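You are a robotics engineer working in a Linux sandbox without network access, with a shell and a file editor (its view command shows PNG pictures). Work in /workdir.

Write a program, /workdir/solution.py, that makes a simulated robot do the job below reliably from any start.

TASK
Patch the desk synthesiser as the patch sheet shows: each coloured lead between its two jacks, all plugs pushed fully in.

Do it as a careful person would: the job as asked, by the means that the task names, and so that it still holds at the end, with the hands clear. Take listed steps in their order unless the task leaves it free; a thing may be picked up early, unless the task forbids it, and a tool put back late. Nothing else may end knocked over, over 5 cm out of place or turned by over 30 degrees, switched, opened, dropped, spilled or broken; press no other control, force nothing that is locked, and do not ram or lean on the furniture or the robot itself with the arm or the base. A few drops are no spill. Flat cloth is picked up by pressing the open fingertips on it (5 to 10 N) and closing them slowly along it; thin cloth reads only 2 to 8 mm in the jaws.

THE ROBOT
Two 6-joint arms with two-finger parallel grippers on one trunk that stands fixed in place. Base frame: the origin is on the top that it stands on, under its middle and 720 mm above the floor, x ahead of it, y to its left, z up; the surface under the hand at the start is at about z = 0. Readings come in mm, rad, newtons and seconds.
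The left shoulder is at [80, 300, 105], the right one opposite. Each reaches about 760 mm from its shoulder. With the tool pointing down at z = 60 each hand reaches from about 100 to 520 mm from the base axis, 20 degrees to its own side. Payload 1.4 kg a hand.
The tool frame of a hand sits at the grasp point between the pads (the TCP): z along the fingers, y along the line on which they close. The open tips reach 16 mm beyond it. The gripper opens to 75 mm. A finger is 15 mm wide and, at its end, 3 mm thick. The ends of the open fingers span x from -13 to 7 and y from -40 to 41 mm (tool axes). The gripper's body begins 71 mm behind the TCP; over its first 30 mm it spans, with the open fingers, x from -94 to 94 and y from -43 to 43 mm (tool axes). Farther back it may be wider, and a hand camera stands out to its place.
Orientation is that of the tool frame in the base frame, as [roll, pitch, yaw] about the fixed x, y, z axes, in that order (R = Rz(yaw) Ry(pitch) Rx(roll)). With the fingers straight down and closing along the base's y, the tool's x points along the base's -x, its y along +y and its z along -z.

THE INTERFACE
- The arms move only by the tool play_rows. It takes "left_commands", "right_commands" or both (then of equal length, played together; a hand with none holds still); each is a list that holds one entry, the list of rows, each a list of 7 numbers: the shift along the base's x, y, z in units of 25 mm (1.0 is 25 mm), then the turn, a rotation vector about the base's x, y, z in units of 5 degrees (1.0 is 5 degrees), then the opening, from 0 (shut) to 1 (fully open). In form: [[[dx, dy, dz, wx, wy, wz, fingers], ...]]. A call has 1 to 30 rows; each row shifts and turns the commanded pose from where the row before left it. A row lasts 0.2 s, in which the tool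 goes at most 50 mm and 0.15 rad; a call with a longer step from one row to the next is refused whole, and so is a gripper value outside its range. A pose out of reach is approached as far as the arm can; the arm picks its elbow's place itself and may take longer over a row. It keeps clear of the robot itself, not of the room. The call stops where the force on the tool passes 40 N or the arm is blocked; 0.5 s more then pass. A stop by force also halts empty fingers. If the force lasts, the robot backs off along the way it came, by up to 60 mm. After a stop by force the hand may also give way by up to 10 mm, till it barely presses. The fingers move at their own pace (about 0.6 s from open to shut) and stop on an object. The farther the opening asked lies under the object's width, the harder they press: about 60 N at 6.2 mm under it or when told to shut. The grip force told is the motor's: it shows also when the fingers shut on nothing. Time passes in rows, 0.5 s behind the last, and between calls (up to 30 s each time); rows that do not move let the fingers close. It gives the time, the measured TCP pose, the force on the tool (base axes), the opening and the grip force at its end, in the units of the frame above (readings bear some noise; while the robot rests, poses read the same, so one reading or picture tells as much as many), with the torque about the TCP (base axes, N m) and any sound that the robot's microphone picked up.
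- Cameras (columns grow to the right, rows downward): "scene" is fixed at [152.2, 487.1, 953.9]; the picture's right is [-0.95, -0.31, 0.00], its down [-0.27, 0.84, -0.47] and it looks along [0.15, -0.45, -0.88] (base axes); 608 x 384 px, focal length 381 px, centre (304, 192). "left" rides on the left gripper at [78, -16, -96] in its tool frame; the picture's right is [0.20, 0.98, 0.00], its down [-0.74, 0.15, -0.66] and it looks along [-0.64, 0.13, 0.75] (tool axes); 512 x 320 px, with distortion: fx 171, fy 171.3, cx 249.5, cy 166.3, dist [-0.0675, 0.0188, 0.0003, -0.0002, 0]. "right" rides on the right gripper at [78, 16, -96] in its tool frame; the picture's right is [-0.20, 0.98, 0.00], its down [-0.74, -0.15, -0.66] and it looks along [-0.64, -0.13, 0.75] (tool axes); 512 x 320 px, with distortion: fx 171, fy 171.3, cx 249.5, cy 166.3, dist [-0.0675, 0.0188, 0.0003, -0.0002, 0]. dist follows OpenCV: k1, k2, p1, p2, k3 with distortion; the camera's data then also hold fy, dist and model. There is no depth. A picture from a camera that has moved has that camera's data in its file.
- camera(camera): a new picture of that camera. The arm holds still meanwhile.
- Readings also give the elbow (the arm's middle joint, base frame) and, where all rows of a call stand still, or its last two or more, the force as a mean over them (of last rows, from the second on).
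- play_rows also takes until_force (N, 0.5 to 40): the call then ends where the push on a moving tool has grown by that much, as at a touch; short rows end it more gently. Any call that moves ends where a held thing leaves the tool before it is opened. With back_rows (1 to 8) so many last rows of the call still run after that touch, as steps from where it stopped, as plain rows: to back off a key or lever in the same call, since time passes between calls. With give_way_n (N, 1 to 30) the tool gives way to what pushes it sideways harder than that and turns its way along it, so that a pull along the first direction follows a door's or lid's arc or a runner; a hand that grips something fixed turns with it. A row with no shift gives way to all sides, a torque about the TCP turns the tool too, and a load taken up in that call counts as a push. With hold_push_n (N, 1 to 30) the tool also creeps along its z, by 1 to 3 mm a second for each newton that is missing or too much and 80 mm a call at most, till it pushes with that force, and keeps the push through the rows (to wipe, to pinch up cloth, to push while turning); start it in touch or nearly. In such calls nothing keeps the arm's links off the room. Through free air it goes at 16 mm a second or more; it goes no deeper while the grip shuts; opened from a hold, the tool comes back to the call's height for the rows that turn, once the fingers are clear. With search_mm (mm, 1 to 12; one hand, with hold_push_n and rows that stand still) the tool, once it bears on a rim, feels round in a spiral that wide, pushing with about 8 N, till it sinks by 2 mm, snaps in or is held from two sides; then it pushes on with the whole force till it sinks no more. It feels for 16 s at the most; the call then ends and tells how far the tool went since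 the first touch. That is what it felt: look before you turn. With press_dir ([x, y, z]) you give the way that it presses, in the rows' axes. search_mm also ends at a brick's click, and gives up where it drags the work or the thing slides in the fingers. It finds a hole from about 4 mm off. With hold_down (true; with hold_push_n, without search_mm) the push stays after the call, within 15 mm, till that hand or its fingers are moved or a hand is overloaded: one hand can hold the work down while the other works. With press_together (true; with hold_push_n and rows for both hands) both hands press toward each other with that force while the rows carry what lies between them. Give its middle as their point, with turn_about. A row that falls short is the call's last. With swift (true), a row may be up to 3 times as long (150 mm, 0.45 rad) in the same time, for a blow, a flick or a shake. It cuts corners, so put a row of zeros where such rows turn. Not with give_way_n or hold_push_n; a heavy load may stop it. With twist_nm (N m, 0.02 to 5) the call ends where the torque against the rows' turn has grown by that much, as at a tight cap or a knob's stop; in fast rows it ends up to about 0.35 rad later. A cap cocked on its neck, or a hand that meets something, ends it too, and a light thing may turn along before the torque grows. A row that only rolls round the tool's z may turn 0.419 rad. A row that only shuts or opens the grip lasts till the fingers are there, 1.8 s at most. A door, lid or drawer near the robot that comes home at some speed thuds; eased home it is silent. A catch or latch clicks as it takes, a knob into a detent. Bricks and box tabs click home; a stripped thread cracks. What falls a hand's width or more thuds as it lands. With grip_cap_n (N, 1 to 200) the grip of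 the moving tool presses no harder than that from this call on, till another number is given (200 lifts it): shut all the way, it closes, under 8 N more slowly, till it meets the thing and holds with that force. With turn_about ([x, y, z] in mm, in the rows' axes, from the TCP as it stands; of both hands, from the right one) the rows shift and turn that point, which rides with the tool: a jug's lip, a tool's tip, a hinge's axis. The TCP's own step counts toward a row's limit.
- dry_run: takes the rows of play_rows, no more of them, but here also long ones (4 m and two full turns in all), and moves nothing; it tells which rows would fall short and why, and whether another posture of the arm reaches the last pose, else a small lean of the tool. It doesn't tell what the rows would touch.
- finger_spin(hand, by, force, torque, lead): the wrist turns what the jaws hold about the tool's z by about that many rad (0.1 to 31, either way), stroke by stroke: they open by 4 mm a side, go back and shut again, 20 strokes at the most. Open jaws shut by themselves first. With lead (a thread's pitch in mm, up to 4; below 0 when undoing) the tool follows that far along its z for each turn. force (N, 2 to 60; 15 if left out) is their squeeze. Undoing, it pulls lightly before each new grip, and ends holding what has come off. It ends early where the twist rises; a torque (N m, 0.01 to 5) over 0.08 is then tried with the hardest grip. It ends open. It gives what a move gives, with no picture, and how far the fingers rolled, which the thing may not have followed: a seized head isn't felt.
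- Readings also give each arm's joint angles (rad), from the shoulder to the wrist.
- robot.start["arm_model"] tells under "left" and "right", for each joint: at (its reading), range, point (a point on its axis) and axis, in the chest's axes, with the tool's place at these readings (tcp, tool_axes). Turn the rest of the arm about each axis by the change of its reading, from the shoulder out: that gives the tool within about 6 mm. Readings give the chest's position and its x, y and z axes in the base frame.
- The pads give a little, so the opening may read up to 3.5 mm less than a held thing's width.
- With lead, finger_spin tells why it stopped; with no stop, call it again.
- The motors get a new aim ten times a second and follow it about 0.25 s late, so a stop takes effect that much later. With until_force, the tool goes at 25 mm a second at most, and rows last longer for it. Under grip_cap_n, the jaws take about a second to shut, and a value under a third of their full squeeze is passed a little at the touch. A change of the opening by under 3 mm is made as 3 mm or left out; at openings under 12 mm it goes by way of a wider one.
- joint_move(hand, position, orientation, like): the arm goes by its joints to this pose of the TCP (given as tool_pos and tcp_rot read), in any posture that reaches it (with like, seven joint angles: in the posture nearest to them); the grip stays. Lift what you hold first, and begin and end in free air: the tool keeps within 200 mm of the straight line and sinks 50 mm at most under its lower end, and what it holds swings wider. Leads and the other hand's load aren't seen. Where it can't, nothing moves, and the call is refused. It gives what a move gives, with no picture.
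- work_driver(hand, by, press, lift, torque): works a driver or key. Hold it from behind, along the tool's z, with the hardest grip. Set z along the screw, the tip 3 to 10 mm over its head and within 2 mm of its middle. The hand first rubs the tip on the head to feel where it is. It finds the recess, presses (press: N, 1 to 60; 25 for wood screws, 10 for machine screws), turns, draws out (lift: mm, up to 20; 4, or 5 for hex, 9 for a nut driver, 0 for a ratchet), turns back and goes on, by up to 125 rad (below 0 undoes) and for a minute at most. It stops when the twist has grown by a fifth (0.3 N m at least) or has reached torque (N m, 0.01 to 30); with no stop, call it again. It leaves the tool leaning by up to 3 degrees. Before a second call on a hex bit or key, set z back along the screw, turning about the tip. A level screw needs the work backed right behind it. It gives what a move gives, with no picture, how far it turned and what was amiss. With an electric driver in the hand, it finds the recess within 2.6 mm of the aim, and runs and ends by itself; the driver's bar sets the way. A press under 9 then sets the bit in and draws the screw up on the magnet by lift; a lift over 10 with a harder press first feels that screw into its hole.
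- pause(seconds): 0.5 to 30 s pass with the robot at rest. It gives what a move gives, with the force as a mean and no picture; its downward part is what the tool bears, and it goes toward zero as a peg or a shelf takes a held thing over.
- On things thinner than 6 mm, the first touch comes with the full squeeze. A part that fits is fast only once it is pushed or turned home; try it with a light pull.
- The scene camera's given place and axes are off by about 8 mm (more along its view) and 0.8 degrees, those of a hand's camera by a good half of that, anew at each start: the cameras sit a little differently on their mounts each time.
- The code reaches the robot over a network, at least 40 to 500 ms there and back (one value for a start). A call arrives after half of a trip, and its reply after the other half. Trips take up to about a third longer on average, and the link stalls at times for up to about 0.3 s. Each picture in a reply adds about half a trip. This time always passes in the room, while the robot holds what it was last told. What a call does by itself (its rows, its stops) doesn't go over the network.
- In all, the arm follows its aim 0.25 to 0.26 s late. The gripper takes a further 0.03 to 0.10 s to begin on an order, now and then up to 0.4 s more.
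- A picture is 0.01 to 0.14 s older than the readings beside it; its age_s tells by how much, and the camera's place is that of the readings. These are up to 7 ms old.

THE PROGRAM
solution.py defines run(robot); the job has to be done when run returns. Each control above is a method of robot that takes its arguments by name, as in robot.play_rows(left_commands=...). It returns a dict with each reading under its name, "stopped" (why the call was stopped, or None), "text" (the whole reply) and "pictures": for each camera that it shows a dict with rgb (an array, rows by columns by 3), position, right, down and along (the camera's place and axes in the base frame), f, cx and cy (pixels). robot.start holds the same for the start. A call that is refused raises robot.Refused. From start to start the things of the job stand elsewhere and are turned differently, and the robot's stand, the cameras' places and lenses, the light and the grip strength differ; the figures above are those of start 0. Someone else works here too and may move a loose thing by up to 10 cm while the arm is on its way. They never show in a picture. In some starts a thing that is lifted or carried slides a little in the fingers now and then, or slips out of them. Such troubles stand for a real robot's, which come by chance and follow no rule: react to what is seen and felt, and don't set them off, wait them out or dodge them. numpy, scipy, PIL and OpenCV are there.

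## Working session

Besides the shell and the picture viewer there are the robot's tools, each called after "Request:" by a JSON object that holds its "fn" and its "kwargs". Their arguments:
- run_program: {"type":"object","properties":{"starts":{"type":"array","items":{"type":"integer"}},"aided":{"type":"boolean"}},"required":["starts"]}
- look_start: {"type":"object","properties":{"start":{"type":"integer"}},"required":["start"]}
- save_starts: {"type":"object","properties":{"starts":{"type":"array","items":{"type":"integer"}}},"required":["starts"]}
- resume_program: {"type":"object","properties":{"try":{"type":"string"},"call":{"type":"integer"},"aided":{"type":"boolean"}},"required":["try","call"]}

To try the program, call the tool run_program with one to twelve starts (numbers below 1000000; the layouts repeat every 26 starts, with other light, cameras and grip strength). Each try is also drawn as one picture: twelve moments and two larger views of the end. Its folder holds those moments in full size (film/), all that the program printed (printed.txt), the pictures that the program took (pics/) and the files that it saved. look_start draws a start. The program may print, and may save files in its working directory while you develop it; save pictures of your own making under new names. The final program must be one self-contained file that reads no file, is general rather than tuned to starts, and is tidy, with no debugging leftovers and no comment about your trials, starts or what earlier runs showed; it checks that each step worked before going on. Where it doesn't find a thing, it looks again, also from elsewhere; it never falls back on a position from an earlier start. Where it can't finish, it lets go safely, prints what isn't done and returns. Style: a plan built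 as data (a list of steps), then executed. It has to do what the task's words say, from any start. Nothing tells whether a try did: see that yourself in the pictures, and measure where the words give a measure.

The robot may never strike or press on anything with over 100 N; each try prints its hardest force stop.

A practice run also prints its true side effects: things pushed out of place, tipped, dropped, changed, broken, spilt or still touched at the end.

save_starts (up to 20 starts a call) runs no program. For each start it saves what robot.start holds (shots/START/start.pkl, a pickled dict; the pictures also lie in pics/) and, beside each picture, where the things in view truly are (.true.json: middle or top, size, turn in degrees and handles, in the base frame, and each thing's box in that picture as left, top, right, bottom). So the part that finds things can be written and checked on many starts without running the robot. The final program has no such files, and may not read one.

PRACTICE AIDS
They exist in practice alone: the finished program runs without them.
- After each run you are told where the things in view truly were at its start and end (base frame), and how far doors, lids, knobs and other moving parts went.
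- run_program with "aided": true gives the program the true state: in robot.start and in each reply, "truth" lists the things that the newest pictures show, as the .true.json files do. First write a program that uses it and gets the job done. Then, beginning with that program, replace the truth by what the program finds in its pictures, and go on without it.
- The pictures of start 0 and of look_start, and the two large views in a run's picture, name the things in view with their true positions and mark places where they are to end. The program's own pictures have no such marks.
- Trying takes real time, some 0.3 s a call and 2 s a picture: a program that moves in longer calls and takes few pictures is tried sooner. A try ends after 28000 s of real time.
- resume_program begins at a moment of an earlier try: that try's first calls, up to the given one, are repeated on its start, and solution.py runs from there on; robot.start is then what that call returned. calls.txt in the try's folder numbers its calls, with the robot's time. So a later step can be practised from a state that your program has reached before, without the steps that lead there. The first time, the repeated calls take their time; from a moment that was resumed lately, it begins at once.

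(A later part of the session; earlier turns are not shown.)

View /workdir/tmp/a.png

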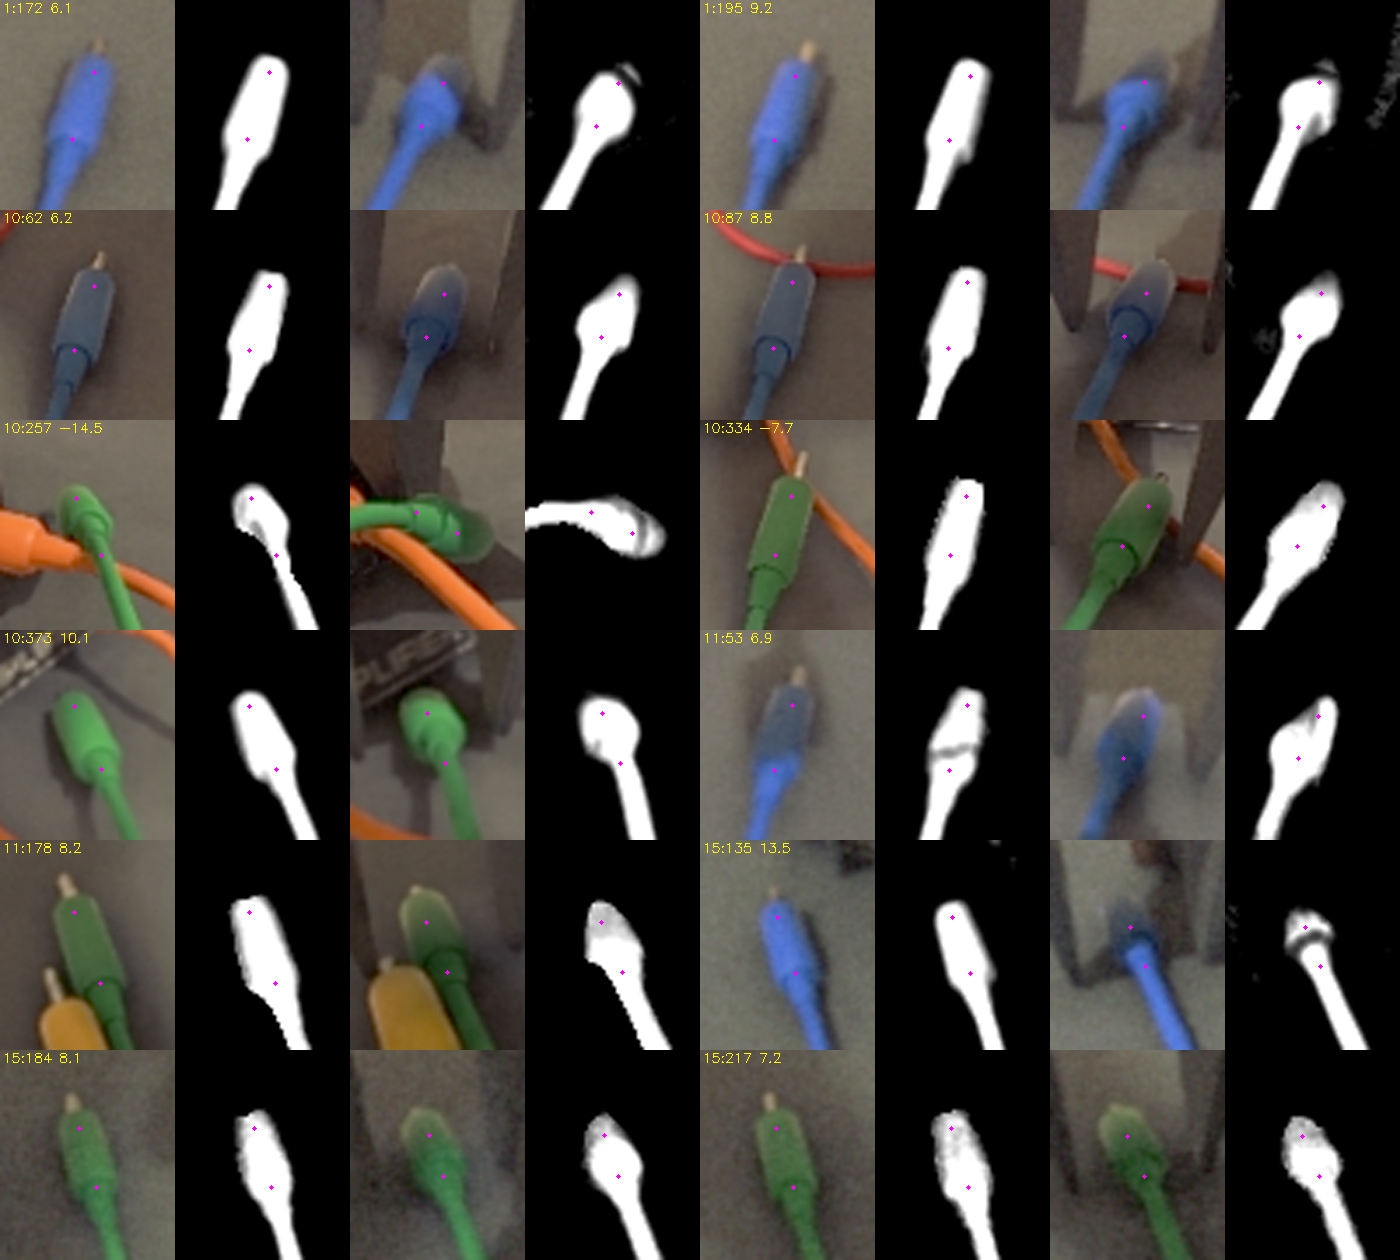

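```bash
cd /workdir; wc -l src/*.py; cat mk.sh; cat src/00_head.py src/10_geometry.py src/20_panel.py
```

```text
   13 src/00_head.py
  120 src/10_geometry.py
  140 src/20_panel.py
   29 src/30_fingers.py
  156 src/40_plugs.py
   42 src/45_sheet.py
   61 src/50_chain.py
  192 src/60_arm.py
  157 src/70_bench.py
   90 src/75_insertion.py
  541 src/80_job.py
   48 src/90_run.py
 1589 total
#!/bin/bash
# dev build: mk.sh [experiment]
cd /workdir; python3 - "$@" <<'P'
import glob,sys
parts=[open(f).read().strip('\n') for f in sorted(glob.glob('src/*.py'))+sys.argv[1:]+['exp/devlog.py']]
open('solution.py','w').write('\n\n\n'.join(parts)+'\n')
P
python3 -m py_compile solution.py
"""Patches the desk synthesiser as its patch sheet shows."""

import math
from collections import Counter, namedtuple
from functools import lru_cache
from itertools import product

import cv2
import numpy as np
from PIL import Image, ImageDraw, ImageFont
from scipy import ndimage
from scipy.optimize import least_squares, minimize
from scipy.spatial.transform import Rotation
# ---------------------------------------------------------------- geometry

def pose(rotation=None, position=(0, 0, 0)):
    """A rigid placement as a 4 x 4 matrix."""
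    matrix = np.eye(4)
    if rotation is not None:
        matrix[:3, :3] = rotation
    matrix[:3, 3] = position
    return matrix


def nudge(twist):
    """The placement of a shift (mm) and a rotation vector (rad)."""
    return pose(cv2.Rodrigues(np.array(twist[3:], float))[0], twist[:3])


def twist_of(matrix):
    return np.r_[matrix[:3, 3], Rotation.from_matrix(matrix[:3, :3]).as_rotvec()]


def turn_between(first, second):
    """The rotation vector, in the outer frame, that turns one placement into the other."""
    return cv2.Rodrigues(second[:3, :3] @ first[:3, :3].T)[0].ravel()


def inverse(matrix):
    return pose(matrix[:3, :3].T, -matrix[:3, :3].T @ matrix[:3, 3])


def carry(matrix, points):
    return np.asarray(points, float) @ matrix[:3, :3].T + matrix[:3, 3]


def unit(vector):
    return np.asarray(vector, float) / np.linalg.norm(vector, axis=-1, keepdims=True)


def apart(first, second):
    return float(np.linalg.norm(first[:3, 3] - second[:3, 3]))


def about_z(degrees):
    return Rotation.from_euler("z", degrees, degrees=True).as_matrix()


def wrap(degrees):
    return (degrees + 180) % 360 - 180


def heading_of(direction):
    return math.degrees(math.atan2(direction[1], direction[0]))


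def hand_axes(heading, lean, roll=0):
    """Tool axes: fingers down, their tips leaning toward the heading, rolled about it (degrees)."""
    turn = Rotation.from_euler("ZXY", [heading, roll, -lean], degrees=True)
    return turn.as_matrix() @ np.diag([-1.0, 1.0, -1.0])


def hand_pose(x, y, z, heading, lean, roll=0):
    return pose(hand_axes(heading, lean, roll), (x, y, z))


def moved(matrix, shift):
    return pose(None, shift) @ matrix


def at_height(matrix, z):
    return moved(matrix, (0, 0, z - matrix[2, 3]))


def on_desk(matrix):
    return pose(about_z(heading_of(matrix[:3, 0])), (*matrix[:2, 3], 0))


class View:
    """A picture with its lens. Points are given in the camera's own frame."""

    def __init__(self, picture):
        self.rgb = np.ascontiguousarray(picture["rgb"], np.uint8)
        self.size = np.array(self.rgb.shape[1::-1])
        self.focal = np.array([picture["f"], picture.get("fy", picture["f"])], float)
        self.centre = np.array([picture["cx"], picture["cy"]], float)
        self.dist = np.array(picture.get("dist", np.zeros(5)), float)
        axes = np.column_stack([picture["right"], picture["down"], picture["along"]])
        self.told = pose(Rotation.from_matrix(axes).as_matrix(), picture["position"])
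        self.log_grey = np.log(cv2.cvtColor(self.rgb, cv2.COLOR_RGB2GRAY).astype(np.float32) + 8)

    def project(self, points):
        depth = np.maximum(points[..., 2], 1.0)
        x, y = np.clip(points[..., 0] / depth, -4, 4), np.clip(points[..., 1] / depth, -4, 4)
        k1, k2, p1, p2, k3 = self.dist
        r = x * x + y * y
        gain = 1 + r * (k1 + r * (k2 + r * k3))
        bent = np.stack([x * gain + 2 * p1 * x * y + p2 * (r + 2 * x * x),
                         y * gain + p1 * (r + 2 * y * y) + 2 * p2 * x * y], -1)
        return bent * self.focal + self.centre

    def rays(self, pixels):
        lens = np.array([[self.focal[0], 0, self.centre[0]], [0, self.focal[1], self.centre[1]], [0, 0, 1]])
        flat = cv2.undistortPointsIter(np.asarray(pixels, float).reshape(-1, 1, 2), lens, self.dist, None, None,
                                       (cv2.TERM_CRITERIA_COUNT, 20, 0)).reshape(-1, 2)
        return unit(np.column_stack([flat, np.ones(len(flat))]))

    def inside(self, pixels, margin=1):
        return np.all((pixels >= margin) & (pixels <= self.size - 1 - margin), -1)

    def sample(self, image, points):
        """The image's values at a grid of points, and which of the points it shows."""
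        pixels = self.project(points).astype(np.float32)
        values = cv2.remap(image, pixels, None, cv2.INTER_LINEAR, borderMode=cv2.BORDER_REPLICATE)
        return values, self.inside(pixels) & (points[..., 2] > 1)


def blur(image, sigma):
    return cv2.GaussianBlur(image, (0, 0), sigma)


def ramp(values, low, high):
    return np.clip((values - low) / (high - low), 0, 1)
# ---------------------------------------------------------------- the front panel and the sheet's diagram of it
# Frame of either print: origin under the middle of the row of jacks, x into it, y to the left, z up along it.

JACK_PITCH, JACK_HEIGHT = 32.0, 30.0
CASE_HALF_WIDTH, CASE_DEPTH, CASE_HEIGHT = 212.0, 135.0, 72.0
MODULES = (("SEQUENCER", ("PITCH", "GATE")), ("OSCILLATOR", ("PITCH", "RAMP", "PULSE")),
           ("FILTER", ("IN", "CUTOFF", "OUT")), ("ENVELOPE", ("GATE", "OUT")), ("AMPLIFIER", ("IN", "LEVEL")))
JACK_NAMES = [f"{module} {label}" for module, labels in MODULES for label in labels]
LABEL_SIZES = {"PITCH": (26, 6.3), "GATE": (26, 7), "RAMP": (26, 6.3), "PULSE": (25.7, 5.7), "IN": (10.5, 7.5),
               "CUTOFF": (26, 4.6), "OUT": (22.5, 7.6), "LEVEL": (26, 6)}
PRINT_HALF_WIDTH = 196

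# Heights are counted from the row of jacks, sizes are (width, height), all in mm.
Print = namedtuple("Print", "top ink frame names_at name_sizes ring title")
PANEL = Print(58, 1, (-24.9, 25.9), -17.7, ((54.2, 6.2), (71.2, 8), (38.5, 8), (53.5, 7), (54, 7)), (8.8, 4, 130), None)
SHEET = Print(106, -1, (-12, 41.4), 31.4, ((56, 6.3), (86.4, 9.5), (50, 9.5), (56, 7), (56, 7)), (14, 8, 200),
              ("PATCH SHEET:", 91, 60, (200, 20.5)))

Fit = namedtuple("Fit", "camera support information")


def jack_point(index):
    return np.array([0.0, (5.5 - index) * JACK_PITCH, JACK_HEIGHT])


@lru_cache(None)
def draw_print(kind, cell):
    """The lettering, frames and jack rings, drawn with square cells of the given size (mm)."""
    scale = 8
    canvas = Image.new("L", (2 * PRINT_HALF_WIDTH * scale, kind.top * scale))
    pen = ImageDraw.Draw(canvas)
    font = ImageFont.load_default(96)

    def box(y, z, size):
        column, row = (PRINT_HALF_WIDTH - y) * scale, (kind.top - JACK_HEIGHT - z) * scale
        return [round(column - size[0] * scale / 2), round(row - size[1] * scale / 2),
                round(column + size[0] * scale / 2) - 1, round(row + size[1] * scale / 2) - 1]

    def write(words, y, z, size):
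        letters = Image.new("L", (900, 140))
        ImageDraw.Draw(letters).text((10, 10), words, 255, font, stroke_width=3)
        left, top, right, bottom = box(y, z, size)
        canvas.paste(letters.crop(letters.getbbox()).resize((right - left + 1, bottom - top + 1)), (left, top))

    first = 0
    for (module, labels), name_size in zip(MODULES, kind.name_sizes):
        middle = jack_point(first + (len(labels) - 1) / 2)[1]
        frame_size = len(labels) * JACK_PITCH - 1.8, kind.frame[1] - kind.frame[0]
        pen.rounded_rectangle(box(middle, sum(kind.frame) / 2, frame_size), 12, None, 255, 6)
        write(module, middle, kind.names_at, name_size)
        for index, label in enumerate(labels, first):
            y = jack_point(index)[1]
            write(label, y, 17.3, LABEL_SIZES[label])
            pen.ellipse(box(y, 0, [kind.ring[0]] * 2), kind.ring[2])
            pen.ellipse(box(y, 0, [kind.ring[1]] * 2), 0)
        first += len(labels)
    if kind.title:
        write(*kind.title)
    size = (round(2 * PRINT_HALF_WIDTH / cell), round(kind.top / cell))
    return cv2.resize(np.asarray(canvas, np.float32) * kind.ink / 255, size, interpolation=cv2.INTER_AREA)


def print_grid(kind, cell, more_y=0, more_z=0):
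    """The points that belong to the cells of draw_print, with a margin (mm)."""
    y = np.arange(PRINT_HALF_WIDTH + more_y - cell / 2, -PRINT_HALF_WIDTH - more_y, -cell)
    z = np.arange(kind.top + more_z - cell / 2, -more_z, -cell)
    return np.stack(np.broadcast_arrays(0.0, y[None, :], z[:, None]), -1)


def detail(image, sigma):
    return blur(image, sigma) - blur(image, 2 * sigma + 2)


def slide_print(kind, view, camera, reach_y, reach_z):
    """Slides the print over the picture. Gives the best match and the camera's pose moved to suit it."""
    cell = 2
    seen, shown = view.sample(view.log_grey, carry(inverse(camera), print_grid(kind, cell, reach_y, reach_z)))
    seen = detail(seen, 0.8) * shown
    seen /= np.sqrt(blur(seen * seen, 4)) + 0.04
    scores = cv2.matchTemplate(seen, detail(draw_print(kind, cell), 0.8), cv2.TM_CCOEFF_NORMED)
    _, best, _, (column, row) = cv2.minMaxLoc(scores)
    return best, pose(None, (0, column * cell - reach_y, row * cell - reach_z)) @ camera


def fit_print(kind, view, camera):
    """Refines the camera's pose in the print's frame by laying the print over the picture.

    Parts that a hand or a lead hides match badly and get no weight. support is the share that matched.
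    """
    start = camera
    prior = np.diag(np.repeat([15, 0.06], 3) ** -2.0)
    for sigma in (3.0, 2.0, 1.3, 0.9):
        cell = 2 if sigma > 2.5 else 1
        grid = print_grid(kind, cell)
        model = detail(draw_print(kind, cell), sigma / cell)
        slope_z, slope_y = (-slope / cell for slope in np.gradient(model))
        window = (3 + 1.5 * sigma) / cell
        model_power = blur(model * model, window) + 1e-4
        for _ in range(6):
            local = carry(inverse(camera), grid)
            seen, shown = view.sample(view.log_grey, local)
            seen = detail(seen, sigma / cell)
            shared, power = blur(seen * model, window), blur(seen * seen, window) + 1e-4
            match = shared / np.sqrt(model_power * power)
            gain = shared / model_power
            trust = ramp(match, 0.35, 0.7) ** 2 * (blur(shown.astype(np.float32), 2) > 0.98)
            sight = grid - camera[:3, 3]
            pixel_area = np.linalg.norm(sight, axis=-1) * local[..., 2] ** 2 / abs(camera[0, 3]) / view.focal[0] ** 2
            weight = trust / (power * (1.05 - match ** 2)) * cell ** 2 / (30 * (sigma ** 2 + pixel_area))
            along = np.stack([-(slope_y * sight[..., 1] + slope_z * sight[..., 2]) / sight[..., 0],
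                              slope_y, slope_z], -1) * gain[..., None]
            along = along @ camera[:3, :3]
            jacobian = np.concatenate([along, np.cross(local, along)], -1).reshape(-1, 6)
            weighted = jacobian * weight.reshape(-1, 1)
            information = weighted.T @ jacobian
            pull = weighted.T @ (seen - gain * model).ravel() - prior @ twist_of(inverse(start) @ camera)
            camera = camera @ nudge(np.linalg.solve(information + prior, pull))
    return Fit(camera, float((trust * model_power).sum() / model_power.sum()), information)


def search_print(kind, view, camera, place, reach, turn, tilt, least_support=0.33):
    """Finds a print within reach (mm), turn and tilt (degrees) of the place it is thought at, or gives None."""
    slide = 2 * round(reach / 2) + 10, 2 * round(2 * tilt + reach * abs(place[0, 2]) / 2) + 10

    def attempt(depth, yaw, roll):
        moved = pose(Rotation.from_euler("xz", [roll, yaw], degrees=True).as_matrix(), (depth, 0, 0))
        return *slide_print(kind, view, moved @ inverse(place) @ camera, *slide), depth, yaw, roll

    def spread(half, step):
        return np.arange(-round(half / step), round(half / step) + 1) * step

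    ranked = sorted((attempt(depth, yaw, roll) for depth in spread(reach, 12) for yaw in spread(turn, 4)
                     for roll in spread(tilt, 3)), key=lambda found: -found[0])
    for _, _, depth, yaw, roll in ranked[:4]:
        finer = (attempt(depth + more, yaw + swing, roll + rock)
                 for more in (-5, 0, 5) for swing in (-2, 0, 2) for rock in (-1.5, 0, 1.5))
        fit = fit_print(kind, view, max(finer, key=lambda found: found[0])[1])
        if fit.support > least_support:
            return fit
    return None
```

```bash
cd /workdir; cat src/30_fingers.py src/40_plugs.py
```

```text
# ---------------------------------------------------------------- the fingers in their own camera

FULL_OPENING = 75.0


def fingertip(side, opening):
    """The corner of a finger's end that its camera sees outermost (tool frame)."""
    return np.array([5.5, side * (opening / 2 + 1.4), 15.5])


def find_fingertip(view, mount, side, opening):
    """The pixel of a fingertip that stands dark against something bright, or None."""
    zoom, reach = 4, 22
    tip = fingertip(side, opening)
    guess, beyond = view.project(carry(inverse(mount), [tip, tip + (0, -side * 1.5, 10)]))
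    outward = unit(beyond - guess)
    corner = np.round(guess).astype(int) - reach
    patch = view.rgb[corner[1]:corner[1] + 2 * reach, corner[0]:corner[0] + 2 * reach].max(-1).astype(np.float32)
    dark, bright = np.percentile(patch, (3, 70))
    if bright < 2 * dark + 30:
        return None
    patch = cv2.resize(patch, None, fx=zoom, fy=zoom, interpolation=cv2.INTER_CUBIC)
    labels, _ = ndimage.label(patch < dark + 0.55 * (bright - dark))
    finger = labels == 1 + np.argmax(np.bincount(labels.ravel())[1:])
    pixels = (np.argwhere(finger)[:, ::-1] + 0.5) / zoom - 0.5 + corner
    along = pixels @ outward
    end = pixels[along > along.max() - 2.5].mean(0)
    end += outward * (along.max() - end @ outward)
    return end if np.abs(end - guess).max() < reach - 3 else None
# ---------------------------------------------------------------- plugs in a picture
# Plug frame: origin in the middle of the plug, x toward the pin's tip.

HUES = {"red": (-30, 9), "orange": (9, 29), "yellow": (29, 80), "green": (88, 168), "blue": (180, 262)}
PLUG_RADIUS, PLUG_SHOULDER, PLUG_TIP = 6.0, 11.5, 25.5
PLUG_PROFILE = ((-60, 2), (-25.5, 2), (-25, 2.5), (-13.5, 4), (-13, PLUG_RADIUS), (PLUG_SHOULDER, PLUG_RADIUS))
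ALONG, ACROSS = np.meshgrid(np.arange(-42.0, 33), np.arange(-11.0, 12))

DISC = cv2.getStructuringElement(cv2.MORPH_ELLIPSE, (7, 7))

Plug = namedtuple("Plug", "colour place score clutter")


def hue_and_strength(rgb, white):
    """Hue (degrees), chroma and saturation, with the given colour taken as neutral."""
    balanced = (rgb * (white.mean() / white)).astype(np.float32)
    hue = (cv2.cvtColor(balanced, cv2.COLOR_RGB2HSV)[..., 0] + 60) % 360 - 60
    chroma = np.ptp(balanced, axis=-1)
    return hue, chroma, chroma / (balanced.max(-1) + 8)


def colour_maps(view):
    """For each lead's colour, how surely (0 to 1) each pixel has it. The desk near the camera counts as neutral."""
    rgb = blur(view.rgb.astype(np.float32), 0.6)
    near = rgb[:len(rgb) * 2 // 5].reshape(-1, 3) + 1
    plain = near[(np.ptp(near, axis=1) < 0.4 * near.max(1)) & (near.max(1) < 190)]
    white = np.median(plain[plain.sum(1) >= np.median(plain.sum(1))], 0) if len(plain) > 500 else np.ones(3)
    hue, chroma, strength = hue_and_strength(rgb, white)
    maps = {}
    for colour, (low, high) in HUES.items():
        faint, full = (0.33, 0.62) if high < 90 else (0.14, 0.4)
        inside = ramp(np.minimum(hue - low, high - hue), -2.5, 2.5)
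        share = chroma / (cv2.dilate(chroma * inside, DISC) + 1)
        maps[colour] = inside * np.minimum(ramp(strength, faint, full), ramp(share, 0.2, 0.62))
    return maps


@lru_cache(None)
def plug_outline(slant, pixel):
    """The plug's silhouette on the plane through its axis, and each cell's weight.

    slant is the cotangent of the angle between the axis and the line of sight, pixel a pixel's size (mm).
    """
    stations = np.arange(-60, PLUG_SHOULDER + 0.1, 0.5)
    radii = np.interp(stations, *np.transpose(PLUG_PROFILE))
    stretch = math.hypot(1, slant)
    along = (ALONG[..., None] - stations) / (radii * slant + 0.3)
    across = ACROSS[..., None] / (radii + 0.3)
    reach = np.hypot(along, across) + 1e-6
    slope = np.hypot(along * stretch / (radii * slant + 0.3), across / (radii + 0.3)) / reach + 1e-6
    gap = ((reach - 1) / slope).min(-1)
    weight = (gap < 3 + pixel) * np.clip((ALONG + 36 + 3 * slant) / 14, 0, 1)
    return 1 / (1 + np.exp(np.clip(gap / (0.35 * pixel), -30, 30))), weight


def plug_match(view, image, hidden, place):
    """How well (up to 1) a colour's map shows a plug's outline at a place in the camera's frame.

    The second figure also asks that the body is thicker than a cord and that the lead ends there.
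    """
    centre, axis = place[:3, 3], place[:3, 0]
    sight = unit(centre)
    side = np.cross(axis, sight)
    sine = max(np.linalg.norm(side), 0.3)
    pixel = np.linalg.norm(centre) * sight[2] ** 1.3 / view.focal[0] if sight[2] > 0.2 else 3
    model, weight = plug_outline(round(20 * math.sqrt(1 - sine ** 2) / sine) / 20, max(round(4 * pixel), 2) / 4)
    points = centre + ALONG[..., None] * axis + ACROSS[..., None] * unit(side)
    seen, shown = view.sample(image, points)
    seen = seen * shown
    covered = view.sample(hidden, points)[0]
    weight = weight * (1 - 0.7 * covered)
    weight = (weight / weight.sum()).ravel()
    model_part, seen_part = model.ravel() - weight @ model.ravel(), seen.ravel() - weight @ seen.ravel()
    match = weight @ (model_part * seen_part) / math.sqrt(weight @ model_part ** 2 * (weight @ seen_part ** 2 + 0.01))
    body = (seen + covered * model)[2:-2, (ALONG[0] > -11) & (ALONG[0] < 9)].sum(0).mean()
    beyond = seen[3:-3, ALONG[0] > PLUG_SHOULDER].sum(0).min()
    return match, match - 0.3 * beyond / max(body, 5) - 0.04 * max(10 - body, 0)


def lying(x, y, heading):
    """The place of a plug that lies on the desk."""
    angle = math.radians(heading)
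    return pose([[math.cos(angle), -math.sin(angle), 0], [math.sin(angle), math.cos(angle), 0], [0, 0, 1]],
                (x, y, PLUG_RADIUS))


def climb(score, start, steps):
    """The values near the start that give the highest score."""
    start, steps = np.array(start, float), np.array(steps, float)
    best = minimize(lambda scaled: -score(start + scaled * steps), np.zeros(len(start)), method="Nelder-Mead",
                    options={"initial_simplex": np.vstack([np.zeros(len(start)), np.eye(len(start))]) - 0.25,
                             "xatol": 0.08, "fatol": 1e-3, "maxfev": 120})
    return start + best.x * steps


class PlugPicture:
    """A picture, sorted by the leads' colours."""

    def __init__(self, view):
        self.view, self.maps = view, colour_maps(view)
        self.coloured = np.minimum(sum(self.maps.values()), 1)
        self.others = {colour: np.maximum(self.coloured - image, 0) for colour, image in self.maps.items()}

    def match(self, colour, place):
        return plug_match(self.view, self.maps[colour], self.others[colour], place)

    def fit(self, colour, placing, start, steps, doubt=np.inf):
        """The values of placing(values), a place in the camera's frame, that suit the picture, and their score."""
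        def score(values):
            return self.match(colour, placing(values))[0] - 0.003 * np.sum(((values - start) / doubt) ** 2)

        values = climb(score, start, steps)
        return values, self.match(colour, placing(values))[1]

    def fit_lying(self, colour, camera, guess):
        """The plug that lies near a guess (x, y, heading), with how much cord is on and beside it."""
        to_camera = inverse(camera)
        values, score = self.fit(colour, lambda values: to_camera @ lying(*values), np.array(guess), (3, 3, 8))
        local = to_camera @ lying(*values)
        beside = np.stack(np.broadcast_arrays(np.arange(-18.0, 8)[:, None], np.r_[-19:-10, 11:20], 0.0), -1)
        above = np.stack(np.broadcast_arrays(np.arange(-16.0, 20)[:, None], np.arange(-5.0, 6), 5.0), -1)
        clutter = (self.view.sample(self.coloured, carry(local, beside))[0].mean()
                   + 2 * self.view.sample(self.others[colour], carry(local, above))[0].mean())
        return Plug(colour, lying(*values), score, float(clutter))

    def cords(self, camera, points):
        """How much each point of a grid on the desk is covered by leads. Unseen points count as a little covered."""
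        covered, shown = self.view.sample(self.coloured, carry(inverse(camera), points))
        return np.where(shown, covered, 0.05)

    def find(self, camera, colours, middle, reach):
        """The plugs of the given colours that lie on the desk within reach (mm) of a place, best first."""
        cell, to_camera = 2.0, inverse(camera)
        steps = np.arange(-reach - 20, reach + 20, cell)
        desk = np.stack(np.broadcast_arrays(middle[0] + steps[:, None], middle[1] + steps, PLUG_RADIUS), -1)
        near = np.linalg.norm(desk - camera[:3, 3], axis=-1) < min(430, 3.2 * camera[2, 3])
        near &= np.linalg.norm(desk[..., :2] - middle[:2], axis=-1) < reach
        plugs = []
        for colour in colours:
            top, shown = self.view.sample(self.maps[colour], carry(to_camera, desk))
            thick = (blur(top * shown, 4.5 / cell) - 1.1 * blur(top * shown, 14 / cell)) * near
            peaks = np.argwhere((thick == ndimage.maximum_filter(thick, 7)) & (thick > 0.2))
            for peak in sorted(peaks, key=lambda peak: -thick[tuple(peak)])[:12]:
                guesses = [(*carry(lying(*desk[tuple(peak)][:2], heading), (ahead, 0, 0))[:2], heading)
                           for heading in range(-180, 180, 15) for ahead in (-4, 4)]
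                scores = [self.match(colour, to_camera @ lying(*guess))[0] for guess in guesses]
                if max(scores) > 0.5:
                    ranked = [guesses[index] for index in np.argsort(scores)[::-1]]
                    turned = next(guess for guess in ranked if abs(wrap(guess[2] - ranked[0][2])) > 90)
                    plugs += [self.fit_lying(colour, camera, guess) for guess in (ranked[0], turned)]
        kept = []
        for plug in sorted(plugs, key=lambda plug: -plug.score):
            if plug.score > 0.65 and all(apart(plug.place, other.place) > (11 if plug.colour == other.colour else 7)
                                         for other in kept):
                kept.append(plug)
        return kept
```

```bash
cd /workdir; cat src/45_sheet.py src/50_chain.py src/60_arm.py
```

```text
# ---------------------------------------------------------------- the patch sheet

SHEET_LEAN, SHEET_BEHIND, DIAGRAM_UP = 28.0, 190.0, 193.0
UNUSED = "unused"


def usual_sheet(panel):
    """Where to start looking for the diagram: on a sheet that leans behind the case, facing the robot."""
    lean = Rotation.from_euler("y", SHEET_LEAN, degrees=True).as_matrix()
    return pose(lean, carry(panel, (SHEET_BEHIND, 0, 0))) @ pose(None, (0, 0, DIAGRAM_UP))


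def read_diagram(view, camera):
    """For each jack of the diagram the colour of its dot, UNUSED, or None where that isn't clear."""
    rgb = view.rgb.astype(np.float32) + 3
    patch = np.stack(np.broadcast_arrays(0.0, np.arange(-2.0, 3)[:, None], np.arange(-2.0, 3)), -1)
    readings = []
    for index in range(len(JACK_NAMES)):
        samples = [view.sample(rgb, carry(inverse(camera), jack_point(index) + offset + patch * size))
                   for offset, size in (((0, 0, 0), 1), ((0, 10.5, 3), 0.4), ((0, -10.5, 3), 0.4))]
        dot, left, right = (np.median(values, (0, 1)) for values, _ in samples)
        paper = (left + right) / 2
        hue, _, strength = (value.item() for value in hue_and_strength(dot[None, None], paper))
        if not all(shown.all() for _, shown in samples) or abs(math.log(left.sum() / right.sum())) > 1:
            readings.append(None)
        elif strength > 0.33:
            readings.append(next((colour for colour, (low, high) in HUES.items() if low < hue < high), None))
        else:
            readings.append(UNUSED if strength < 0.15 and dot.sum() > 0.75 * min(left.sum(), right.sum()) else None)
    return readings


def agreed_patch(readings):
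    """The two jacks of each colour, once the readings agree on every jack. Else None."""
    jacks = {}
    for index, votes in enumerate(zip(*readings)):
        ranked = Counter(vote for vote in votes if vote).most_common() + [(None, 0)] * 2
        if ranked[0][1] < ranked[1][1] + 2:
            return None
        jacks.setdefault(ranked[0][0], []).append(index)
    jacks.pop(UNUSED, None)
    return jacks if jacks and all(len(pair) == 2 for pair in jacks.values()) else None
# ---------------------------------------------------------------- an arm's joints

JOINT_STIFFNESS = np.array([80e3, 80e3, 80e3, 10e3, 10e3, 10e3])  # N mm per rad


class Chain:
    """The kinematics of one arm."""

    def __init__(self, model, chest):
        self.used = [index for index, (low, high) in enumerate(model["range"]) if high > low]
        self.rest = np.array(model["at"])[self.used]
        self.limits = np.array(model["range"])[self.used].T
        self.points = carry(chest, np.array(model["point"])[self.used])
        self.axes = unit(np.array(model["axis"])[self.used]) @ chest[:3, :3].T
        self.tool = chest @ pose(Rotation.from_matrix(np.array(model["tool_axes"]).T).as_matrix(), model["tcp"])

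    def place(self, joints):
        """The tool's pose, and a point and the direction of each joint's axis."""
        link, points, axes = np.eye(4), [], []
        for point, axis, angle in zip(self.points, self.axes, joints - self.rest):
            points.append(carry(link, point))
            axes.append(link[:3, :3] @ axis)
            turn = cv2.Rodrigues(axis * angle)[0]
            link = link @ pose(turn, point - turn @ point)
        return link @ self.tool, np.array(points), np.array(axes)

    def forward(self, joints):
        return self.place(joints)[0]

    def torques(self, joints, force, at):
        """The joint torques that go with a force through a point (base frame)."""
        _, points, axes = self.place(joints)
        return np.sum(axes * np.cross(at - points, force), 1)

    def weight(self, joints):
        """Roughly the torque (N m) that the links' weight puts on each joint."""
        tool, points, axes = self.place(joints)
        centres = np.array([points[0], (points[1] + points[2]) / 2, (points[2] + points[3]) / 2,
                            points[4], points[5], carry(tool, (0, 0, -90))])
        masses = np.triu(np.tile([0, 1.4, 1.0, 0.45, 0.4, 0.7], (6, 1)))
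        levers = masses @ centres - masses.sum(1)[:, None] * points
        return np.sum(axes * np.cross(levers, (0, 0, -9.81e-3)), 1)

    def solve(self, goal, joints):
        """The joint angles near the given ones that reach the goal, or None."""
        joints = np.array(joints)
        for _ in range(30):
            tool, points, axes = self.place(joints)
            error = np.r_[goal[:3, 3] - tool[:3, 3], 200 * turn_between(tool, goal)]
            if np.abs(error).max() < 0.02:
                return joints
            jacobian = np.vstack([np.cross(axes, tool[:3, 3] - points).T, 200 * axes.T])
            step = np.linalg.solve(jacobian.T @ jacobian + 4 * np.eye(6), jacobian.T @ error)
            joints += step / max(1, np.abs(step).max() / 0.4)
        return None

    def room(self, joints):
        """How far (rad) a posture is from the joints' limits and from a stretched elbow."""
        if joints is None:
            return -1.0
        return min((joints - self.limits[0]).min(), (self.limits[1] - joints).min(), (joints[2] - 0.45) / 2)
# ---------------------------------------------------------------- moving an arm

class Trouble(Exception):
    """A step did not work."""


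# What the readings may be off by (mm, rad).
ERROR_SPREAD = np.r_[0.012, 0.015, 0.015, 0.05, 0.05, 0.05,  # each joint's zero
                     [0.004] * 3, [0.01] * 3,                # its sag per N m
                     4, 4, 7, [0.008] * 3,                   # the camera's place on the hand
                     10, 4, 3, 0.008, 0.015, 0.001,          # the arm's foot
                     3, 2, 3]                                # the hand's place on the wrist

Sighting = namedtuple("Sighting", "view joints camera")


class Arm:
    """One arm with its hand and camera. Poses are true poses, as far as the calibration knows them."""

    def __init__(self, robot, side):
        start = robot.start
        self.robot, self.side = robot, side
        self.outward = 1 if side == "left" else -1
        self.chain = Chain(start["arm_model"][side], pose(np.array(start["chest axes"]).T, start["chest position"]))
        self.errors = np.zeros(len(ERROR_SPREAD))
        self.tips, self.fits = [], []
        self.take(start)
        self.aim, self.slack = self.reading, np.eye(4)
        self.fingers = min(self.opening, FULL_OPENING)
        self.told_mount = inverse(self.reading) @ View(start["pictures"][side]).told

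    def take(self, reply):
        side = self.side
        self.reading = pose(Rotation.from_euler("xyz", reply[f"{side}_tcp_rot"]).as_matrix(), reply[f"{side}_tool_pos"])
        self.joints = self.joints_at(self.reading, np.array(reply[f"{side}_joint angles"])[self.chain.used])
        self.opening, self.clock = reply[f"{side}_opening"], reply["clock"]
        self.force = np.array(reply[f"{side}_wrist_force"], float)

    def joints_at(self, reading, guess):
        joints = self.chain.solve(reading, guess)
        return guess if joints is None else joints

    def joint_errors(self, joints):
        return self.errors[:6] + self.errors[6:12] * self.chain.weight(joints)

    def true_pose(self, joints):
        return self.foot @ self.chain.forward(joints + self.joint_errors(joints)) @ pose(None, self.errors[24:])

    @property
    def foot(self):
        return pose(None, self.chain.points[0]) @ nudge(self.errors[18:24]) @ pose(None, -self.chain.points[0])

    @property
    def mount(self):
        return self.told_mount @ nudge(self.errors[12:18])

    @property
    def holds_plug(self):
        return 9 < self.opening < 13

    @property
    def tool(self):
        return self.true_pose(self.joints)

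    def joints_for(self, goal):
        """The joint readings at which the tool truly has the given pose, or None."""
        guess = self.chain.rest.copy()
        bearing = heading_of(carry(goal, (0, 0, -130)) - self.chain.points[0])
        guess[0], guess[5] = math.radians(-bearing), math.radians(wrap(bearing + 90 - heading_of(goal[:3, 1])))
        joints = self.chain.solve(inverse(self.foot) @ goal @ pose(None, -self.errors[24:]), guess)
        return None if joints is None else joints - self.joint_errors(joints - self.joint_errors(joints))

    def reaches(self, *goals):
        """Whether the poses leave room in the joints, and between the camera and the arm's own foot."""
        for goal in goals:
            camera = carry(goal @ self.told_mount, (0, 0, 0)) - self.chain.points[0]
            if camera[2] < 135 and math.hypot(*camera[:2]) < 104 or self.chain.room(self.joints_for(goal)) < 0.1:
                return False
        return True

    def reading_for(self, goal):
        joints = self.joints_for(goal)
        if self.chain.room(joints) < 0:
            raise Trouble(f"the {self.side} hand can't reach {np.round(goal[:3, 3])}")
        return self.chain.forward(joints)

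    def play(self, aims):
        """Leads the commanded pose through the given ones, a row each. Gives the sounds heard."""
        heard = ""
        for first in range(0, len(aims), 30):
            path = [self.aim] + aims[first:first + 30]
            rows = [[*((aim[:3, 3] - last[:3, 3]) / 25).tolist(), *(np.degrees(turn_between(last, aim)) / 5).tolist(),
                     float(self.fingers / FULL_OPENING)] for last, aim in zip(path, path[1:])]
            try:
                reply = self.robot.play_rows(**{f"{self.side}_commands": [rows]})
            except self.robot.Refused as refusal:
                raise Trouble(f"a move of the {self.side} arm was refused: {refusal}") from refusal
            self.take(reply)
            stop = reply["stopped"] or next((key for key in reply if "out of reach" in key), None)
            if stop:
                self.aim = self.reading
                raise Trouble(f"the {self.side} arm was stopped: {stop}")
            self.aim = path[-1]
            heard += str(reply.get("heard") or "")
        return heard

    def lead_through(self, aims, step):
        """Plays straight stretches from aim to aim, at the given length (mm) a row."""
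        path = [self.aim]
        for aim in aims:
            last = path[-1]
            shift, turn = aim[:3, 3] - last[:3, 3], turn_between(last, aim)
            count = max(1, math.ceil(np.linalg.norm(shift) / step), math.ceil(np.linalg.norm(turn) / 0.12))
            path += [pose(cv2.Rodrigues(turn * part)[0] @ last[:3, :3], last[:3, 3] + shift * part)
                     for part in np.arange(1, count + 1) / count]
        return self.play(path[1:] + path[-1:] * 2)

    def travel(self, *goals, step=35):
        """Goes through free air by way of the given poses. Wide turns go the way round that the joints allow."""
        aims, joints = [self.aim], self.joints
        for goal in goals:
            aim, joints, before = self.reading_for(goal), self.joints_for(goal), joints
            if np.linalg.norm(turn_between(aims[-1], aim)) > 1.2:
                aims.append(pose(self.chain.forward((before + joints) / 2)[:3, :3], (aims[-1] + aim)[:3, 3] / 2))
            aims.append(aim)
        self.lead_through(aims[1:], step)
        if apart(self.aim, self.reading) > 22:
            self.relax()
            raise Trouble(f"the {self.side} arm fell short of {np.round(goals[-1][:3, 3])}")

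    def relax(self):
        """Takes the command back to where the hand is, so that it presses on nothing."""
        if apart(self.aim, self.reading) > 15:
            self.lead_through([self.reading], 10)
        if apart(self.aim, self.reading) > 15:
            self.aim = self.reading

    def shift(self, goal, step=8):
        """Moves the command by what the tool lacks to the goal."""
        self.lead_through([self.reading_for(goal) @ inverse(self.reading) @ self.aim], step)

    def pressing(self, goal, force, at):
        """The command, beyond the goal, at which the soft joints rest at the goal and put a force through a point."""
        joints = self.joints_for(goal)
        if joints is None:
            raise Trouble(f"the {self.side} hand can't press there")
        return self.chain.forward(joints + self.chain.torques(joints, force, at) / JOINT_STIFFNESS) @ self.slack

    def note_slack(self):
        """Remembers how far the hand rests from its command, so that pressing starts without a jump."""
        self.slack = inverse(self.reading) @ self.aim

    def grip(self, opening):
        self.fingers = opening
        self.play([self.aim] * 2)

    def look(self):
        view = View(self.robot.camera(camera=self.side)["pictures"][self.side])
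        return Sighting(view, self.joints, self.tool @ self.mount)


def calibrate(arms, panel):
    """Fits the arms' errors to their views of the panel and of their fingertips.

    Gives the panel's pose and the largest misfit of a view (in units of its expected scatter).
    """
    scatter = np.diag(np.repeat([0.7, 0.004], 3) ** 2)
    views = [(arm, joints, inverse(fit.camera),
              np.linalg.inv(np.linalg.cholesky(np.linalg.inv(fit.information + np.eye(6) * 1e-4) + scatter)))
             for arm in arms for joints, fit in arm.fits]
    spread = np.r_[100, 100, 0.3, np.tile(ERROR_SPREAD, len(arms))]

    def placed(values):
        return panel @ nudge([values[0], values[1], 0, 0, 0, values[2]])

    def misfit(scaled):
        values = scaled * spread
        for arm, errors in zip(arms, np.split(values[3:], len(arms))):
            arm.errors = errors
        to_panel = inverse(placed(values))
        parts = [whiten @ twist_of(seen @ to_panel @ arm.true_pose(joints) @ arm.mount)
                 for arm, joints, seen, whiten in views]
        for arm in arms:
            for view, point, pixel in arm.tips:
                off = (view.project(carry(inverse(arm.mount), point)) - pixel) / 0.4
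                parts.append(off / (1 + off @ off / 9) ** 0.4)
        return np.concatenate(parts + [scaled])

    best = least_squares(misfit, np.r_[0, 0, 0, np.concatenate([arm.errors for arm in arms])] / spread,
                         method="lm", ftol=1e-3).x
    worst = np.linalg.norm(misfit(best)[:6 * len(views)].reshape(-1, 6), axis=1).max(initial=0)
    return placed(best * spread), worst
```

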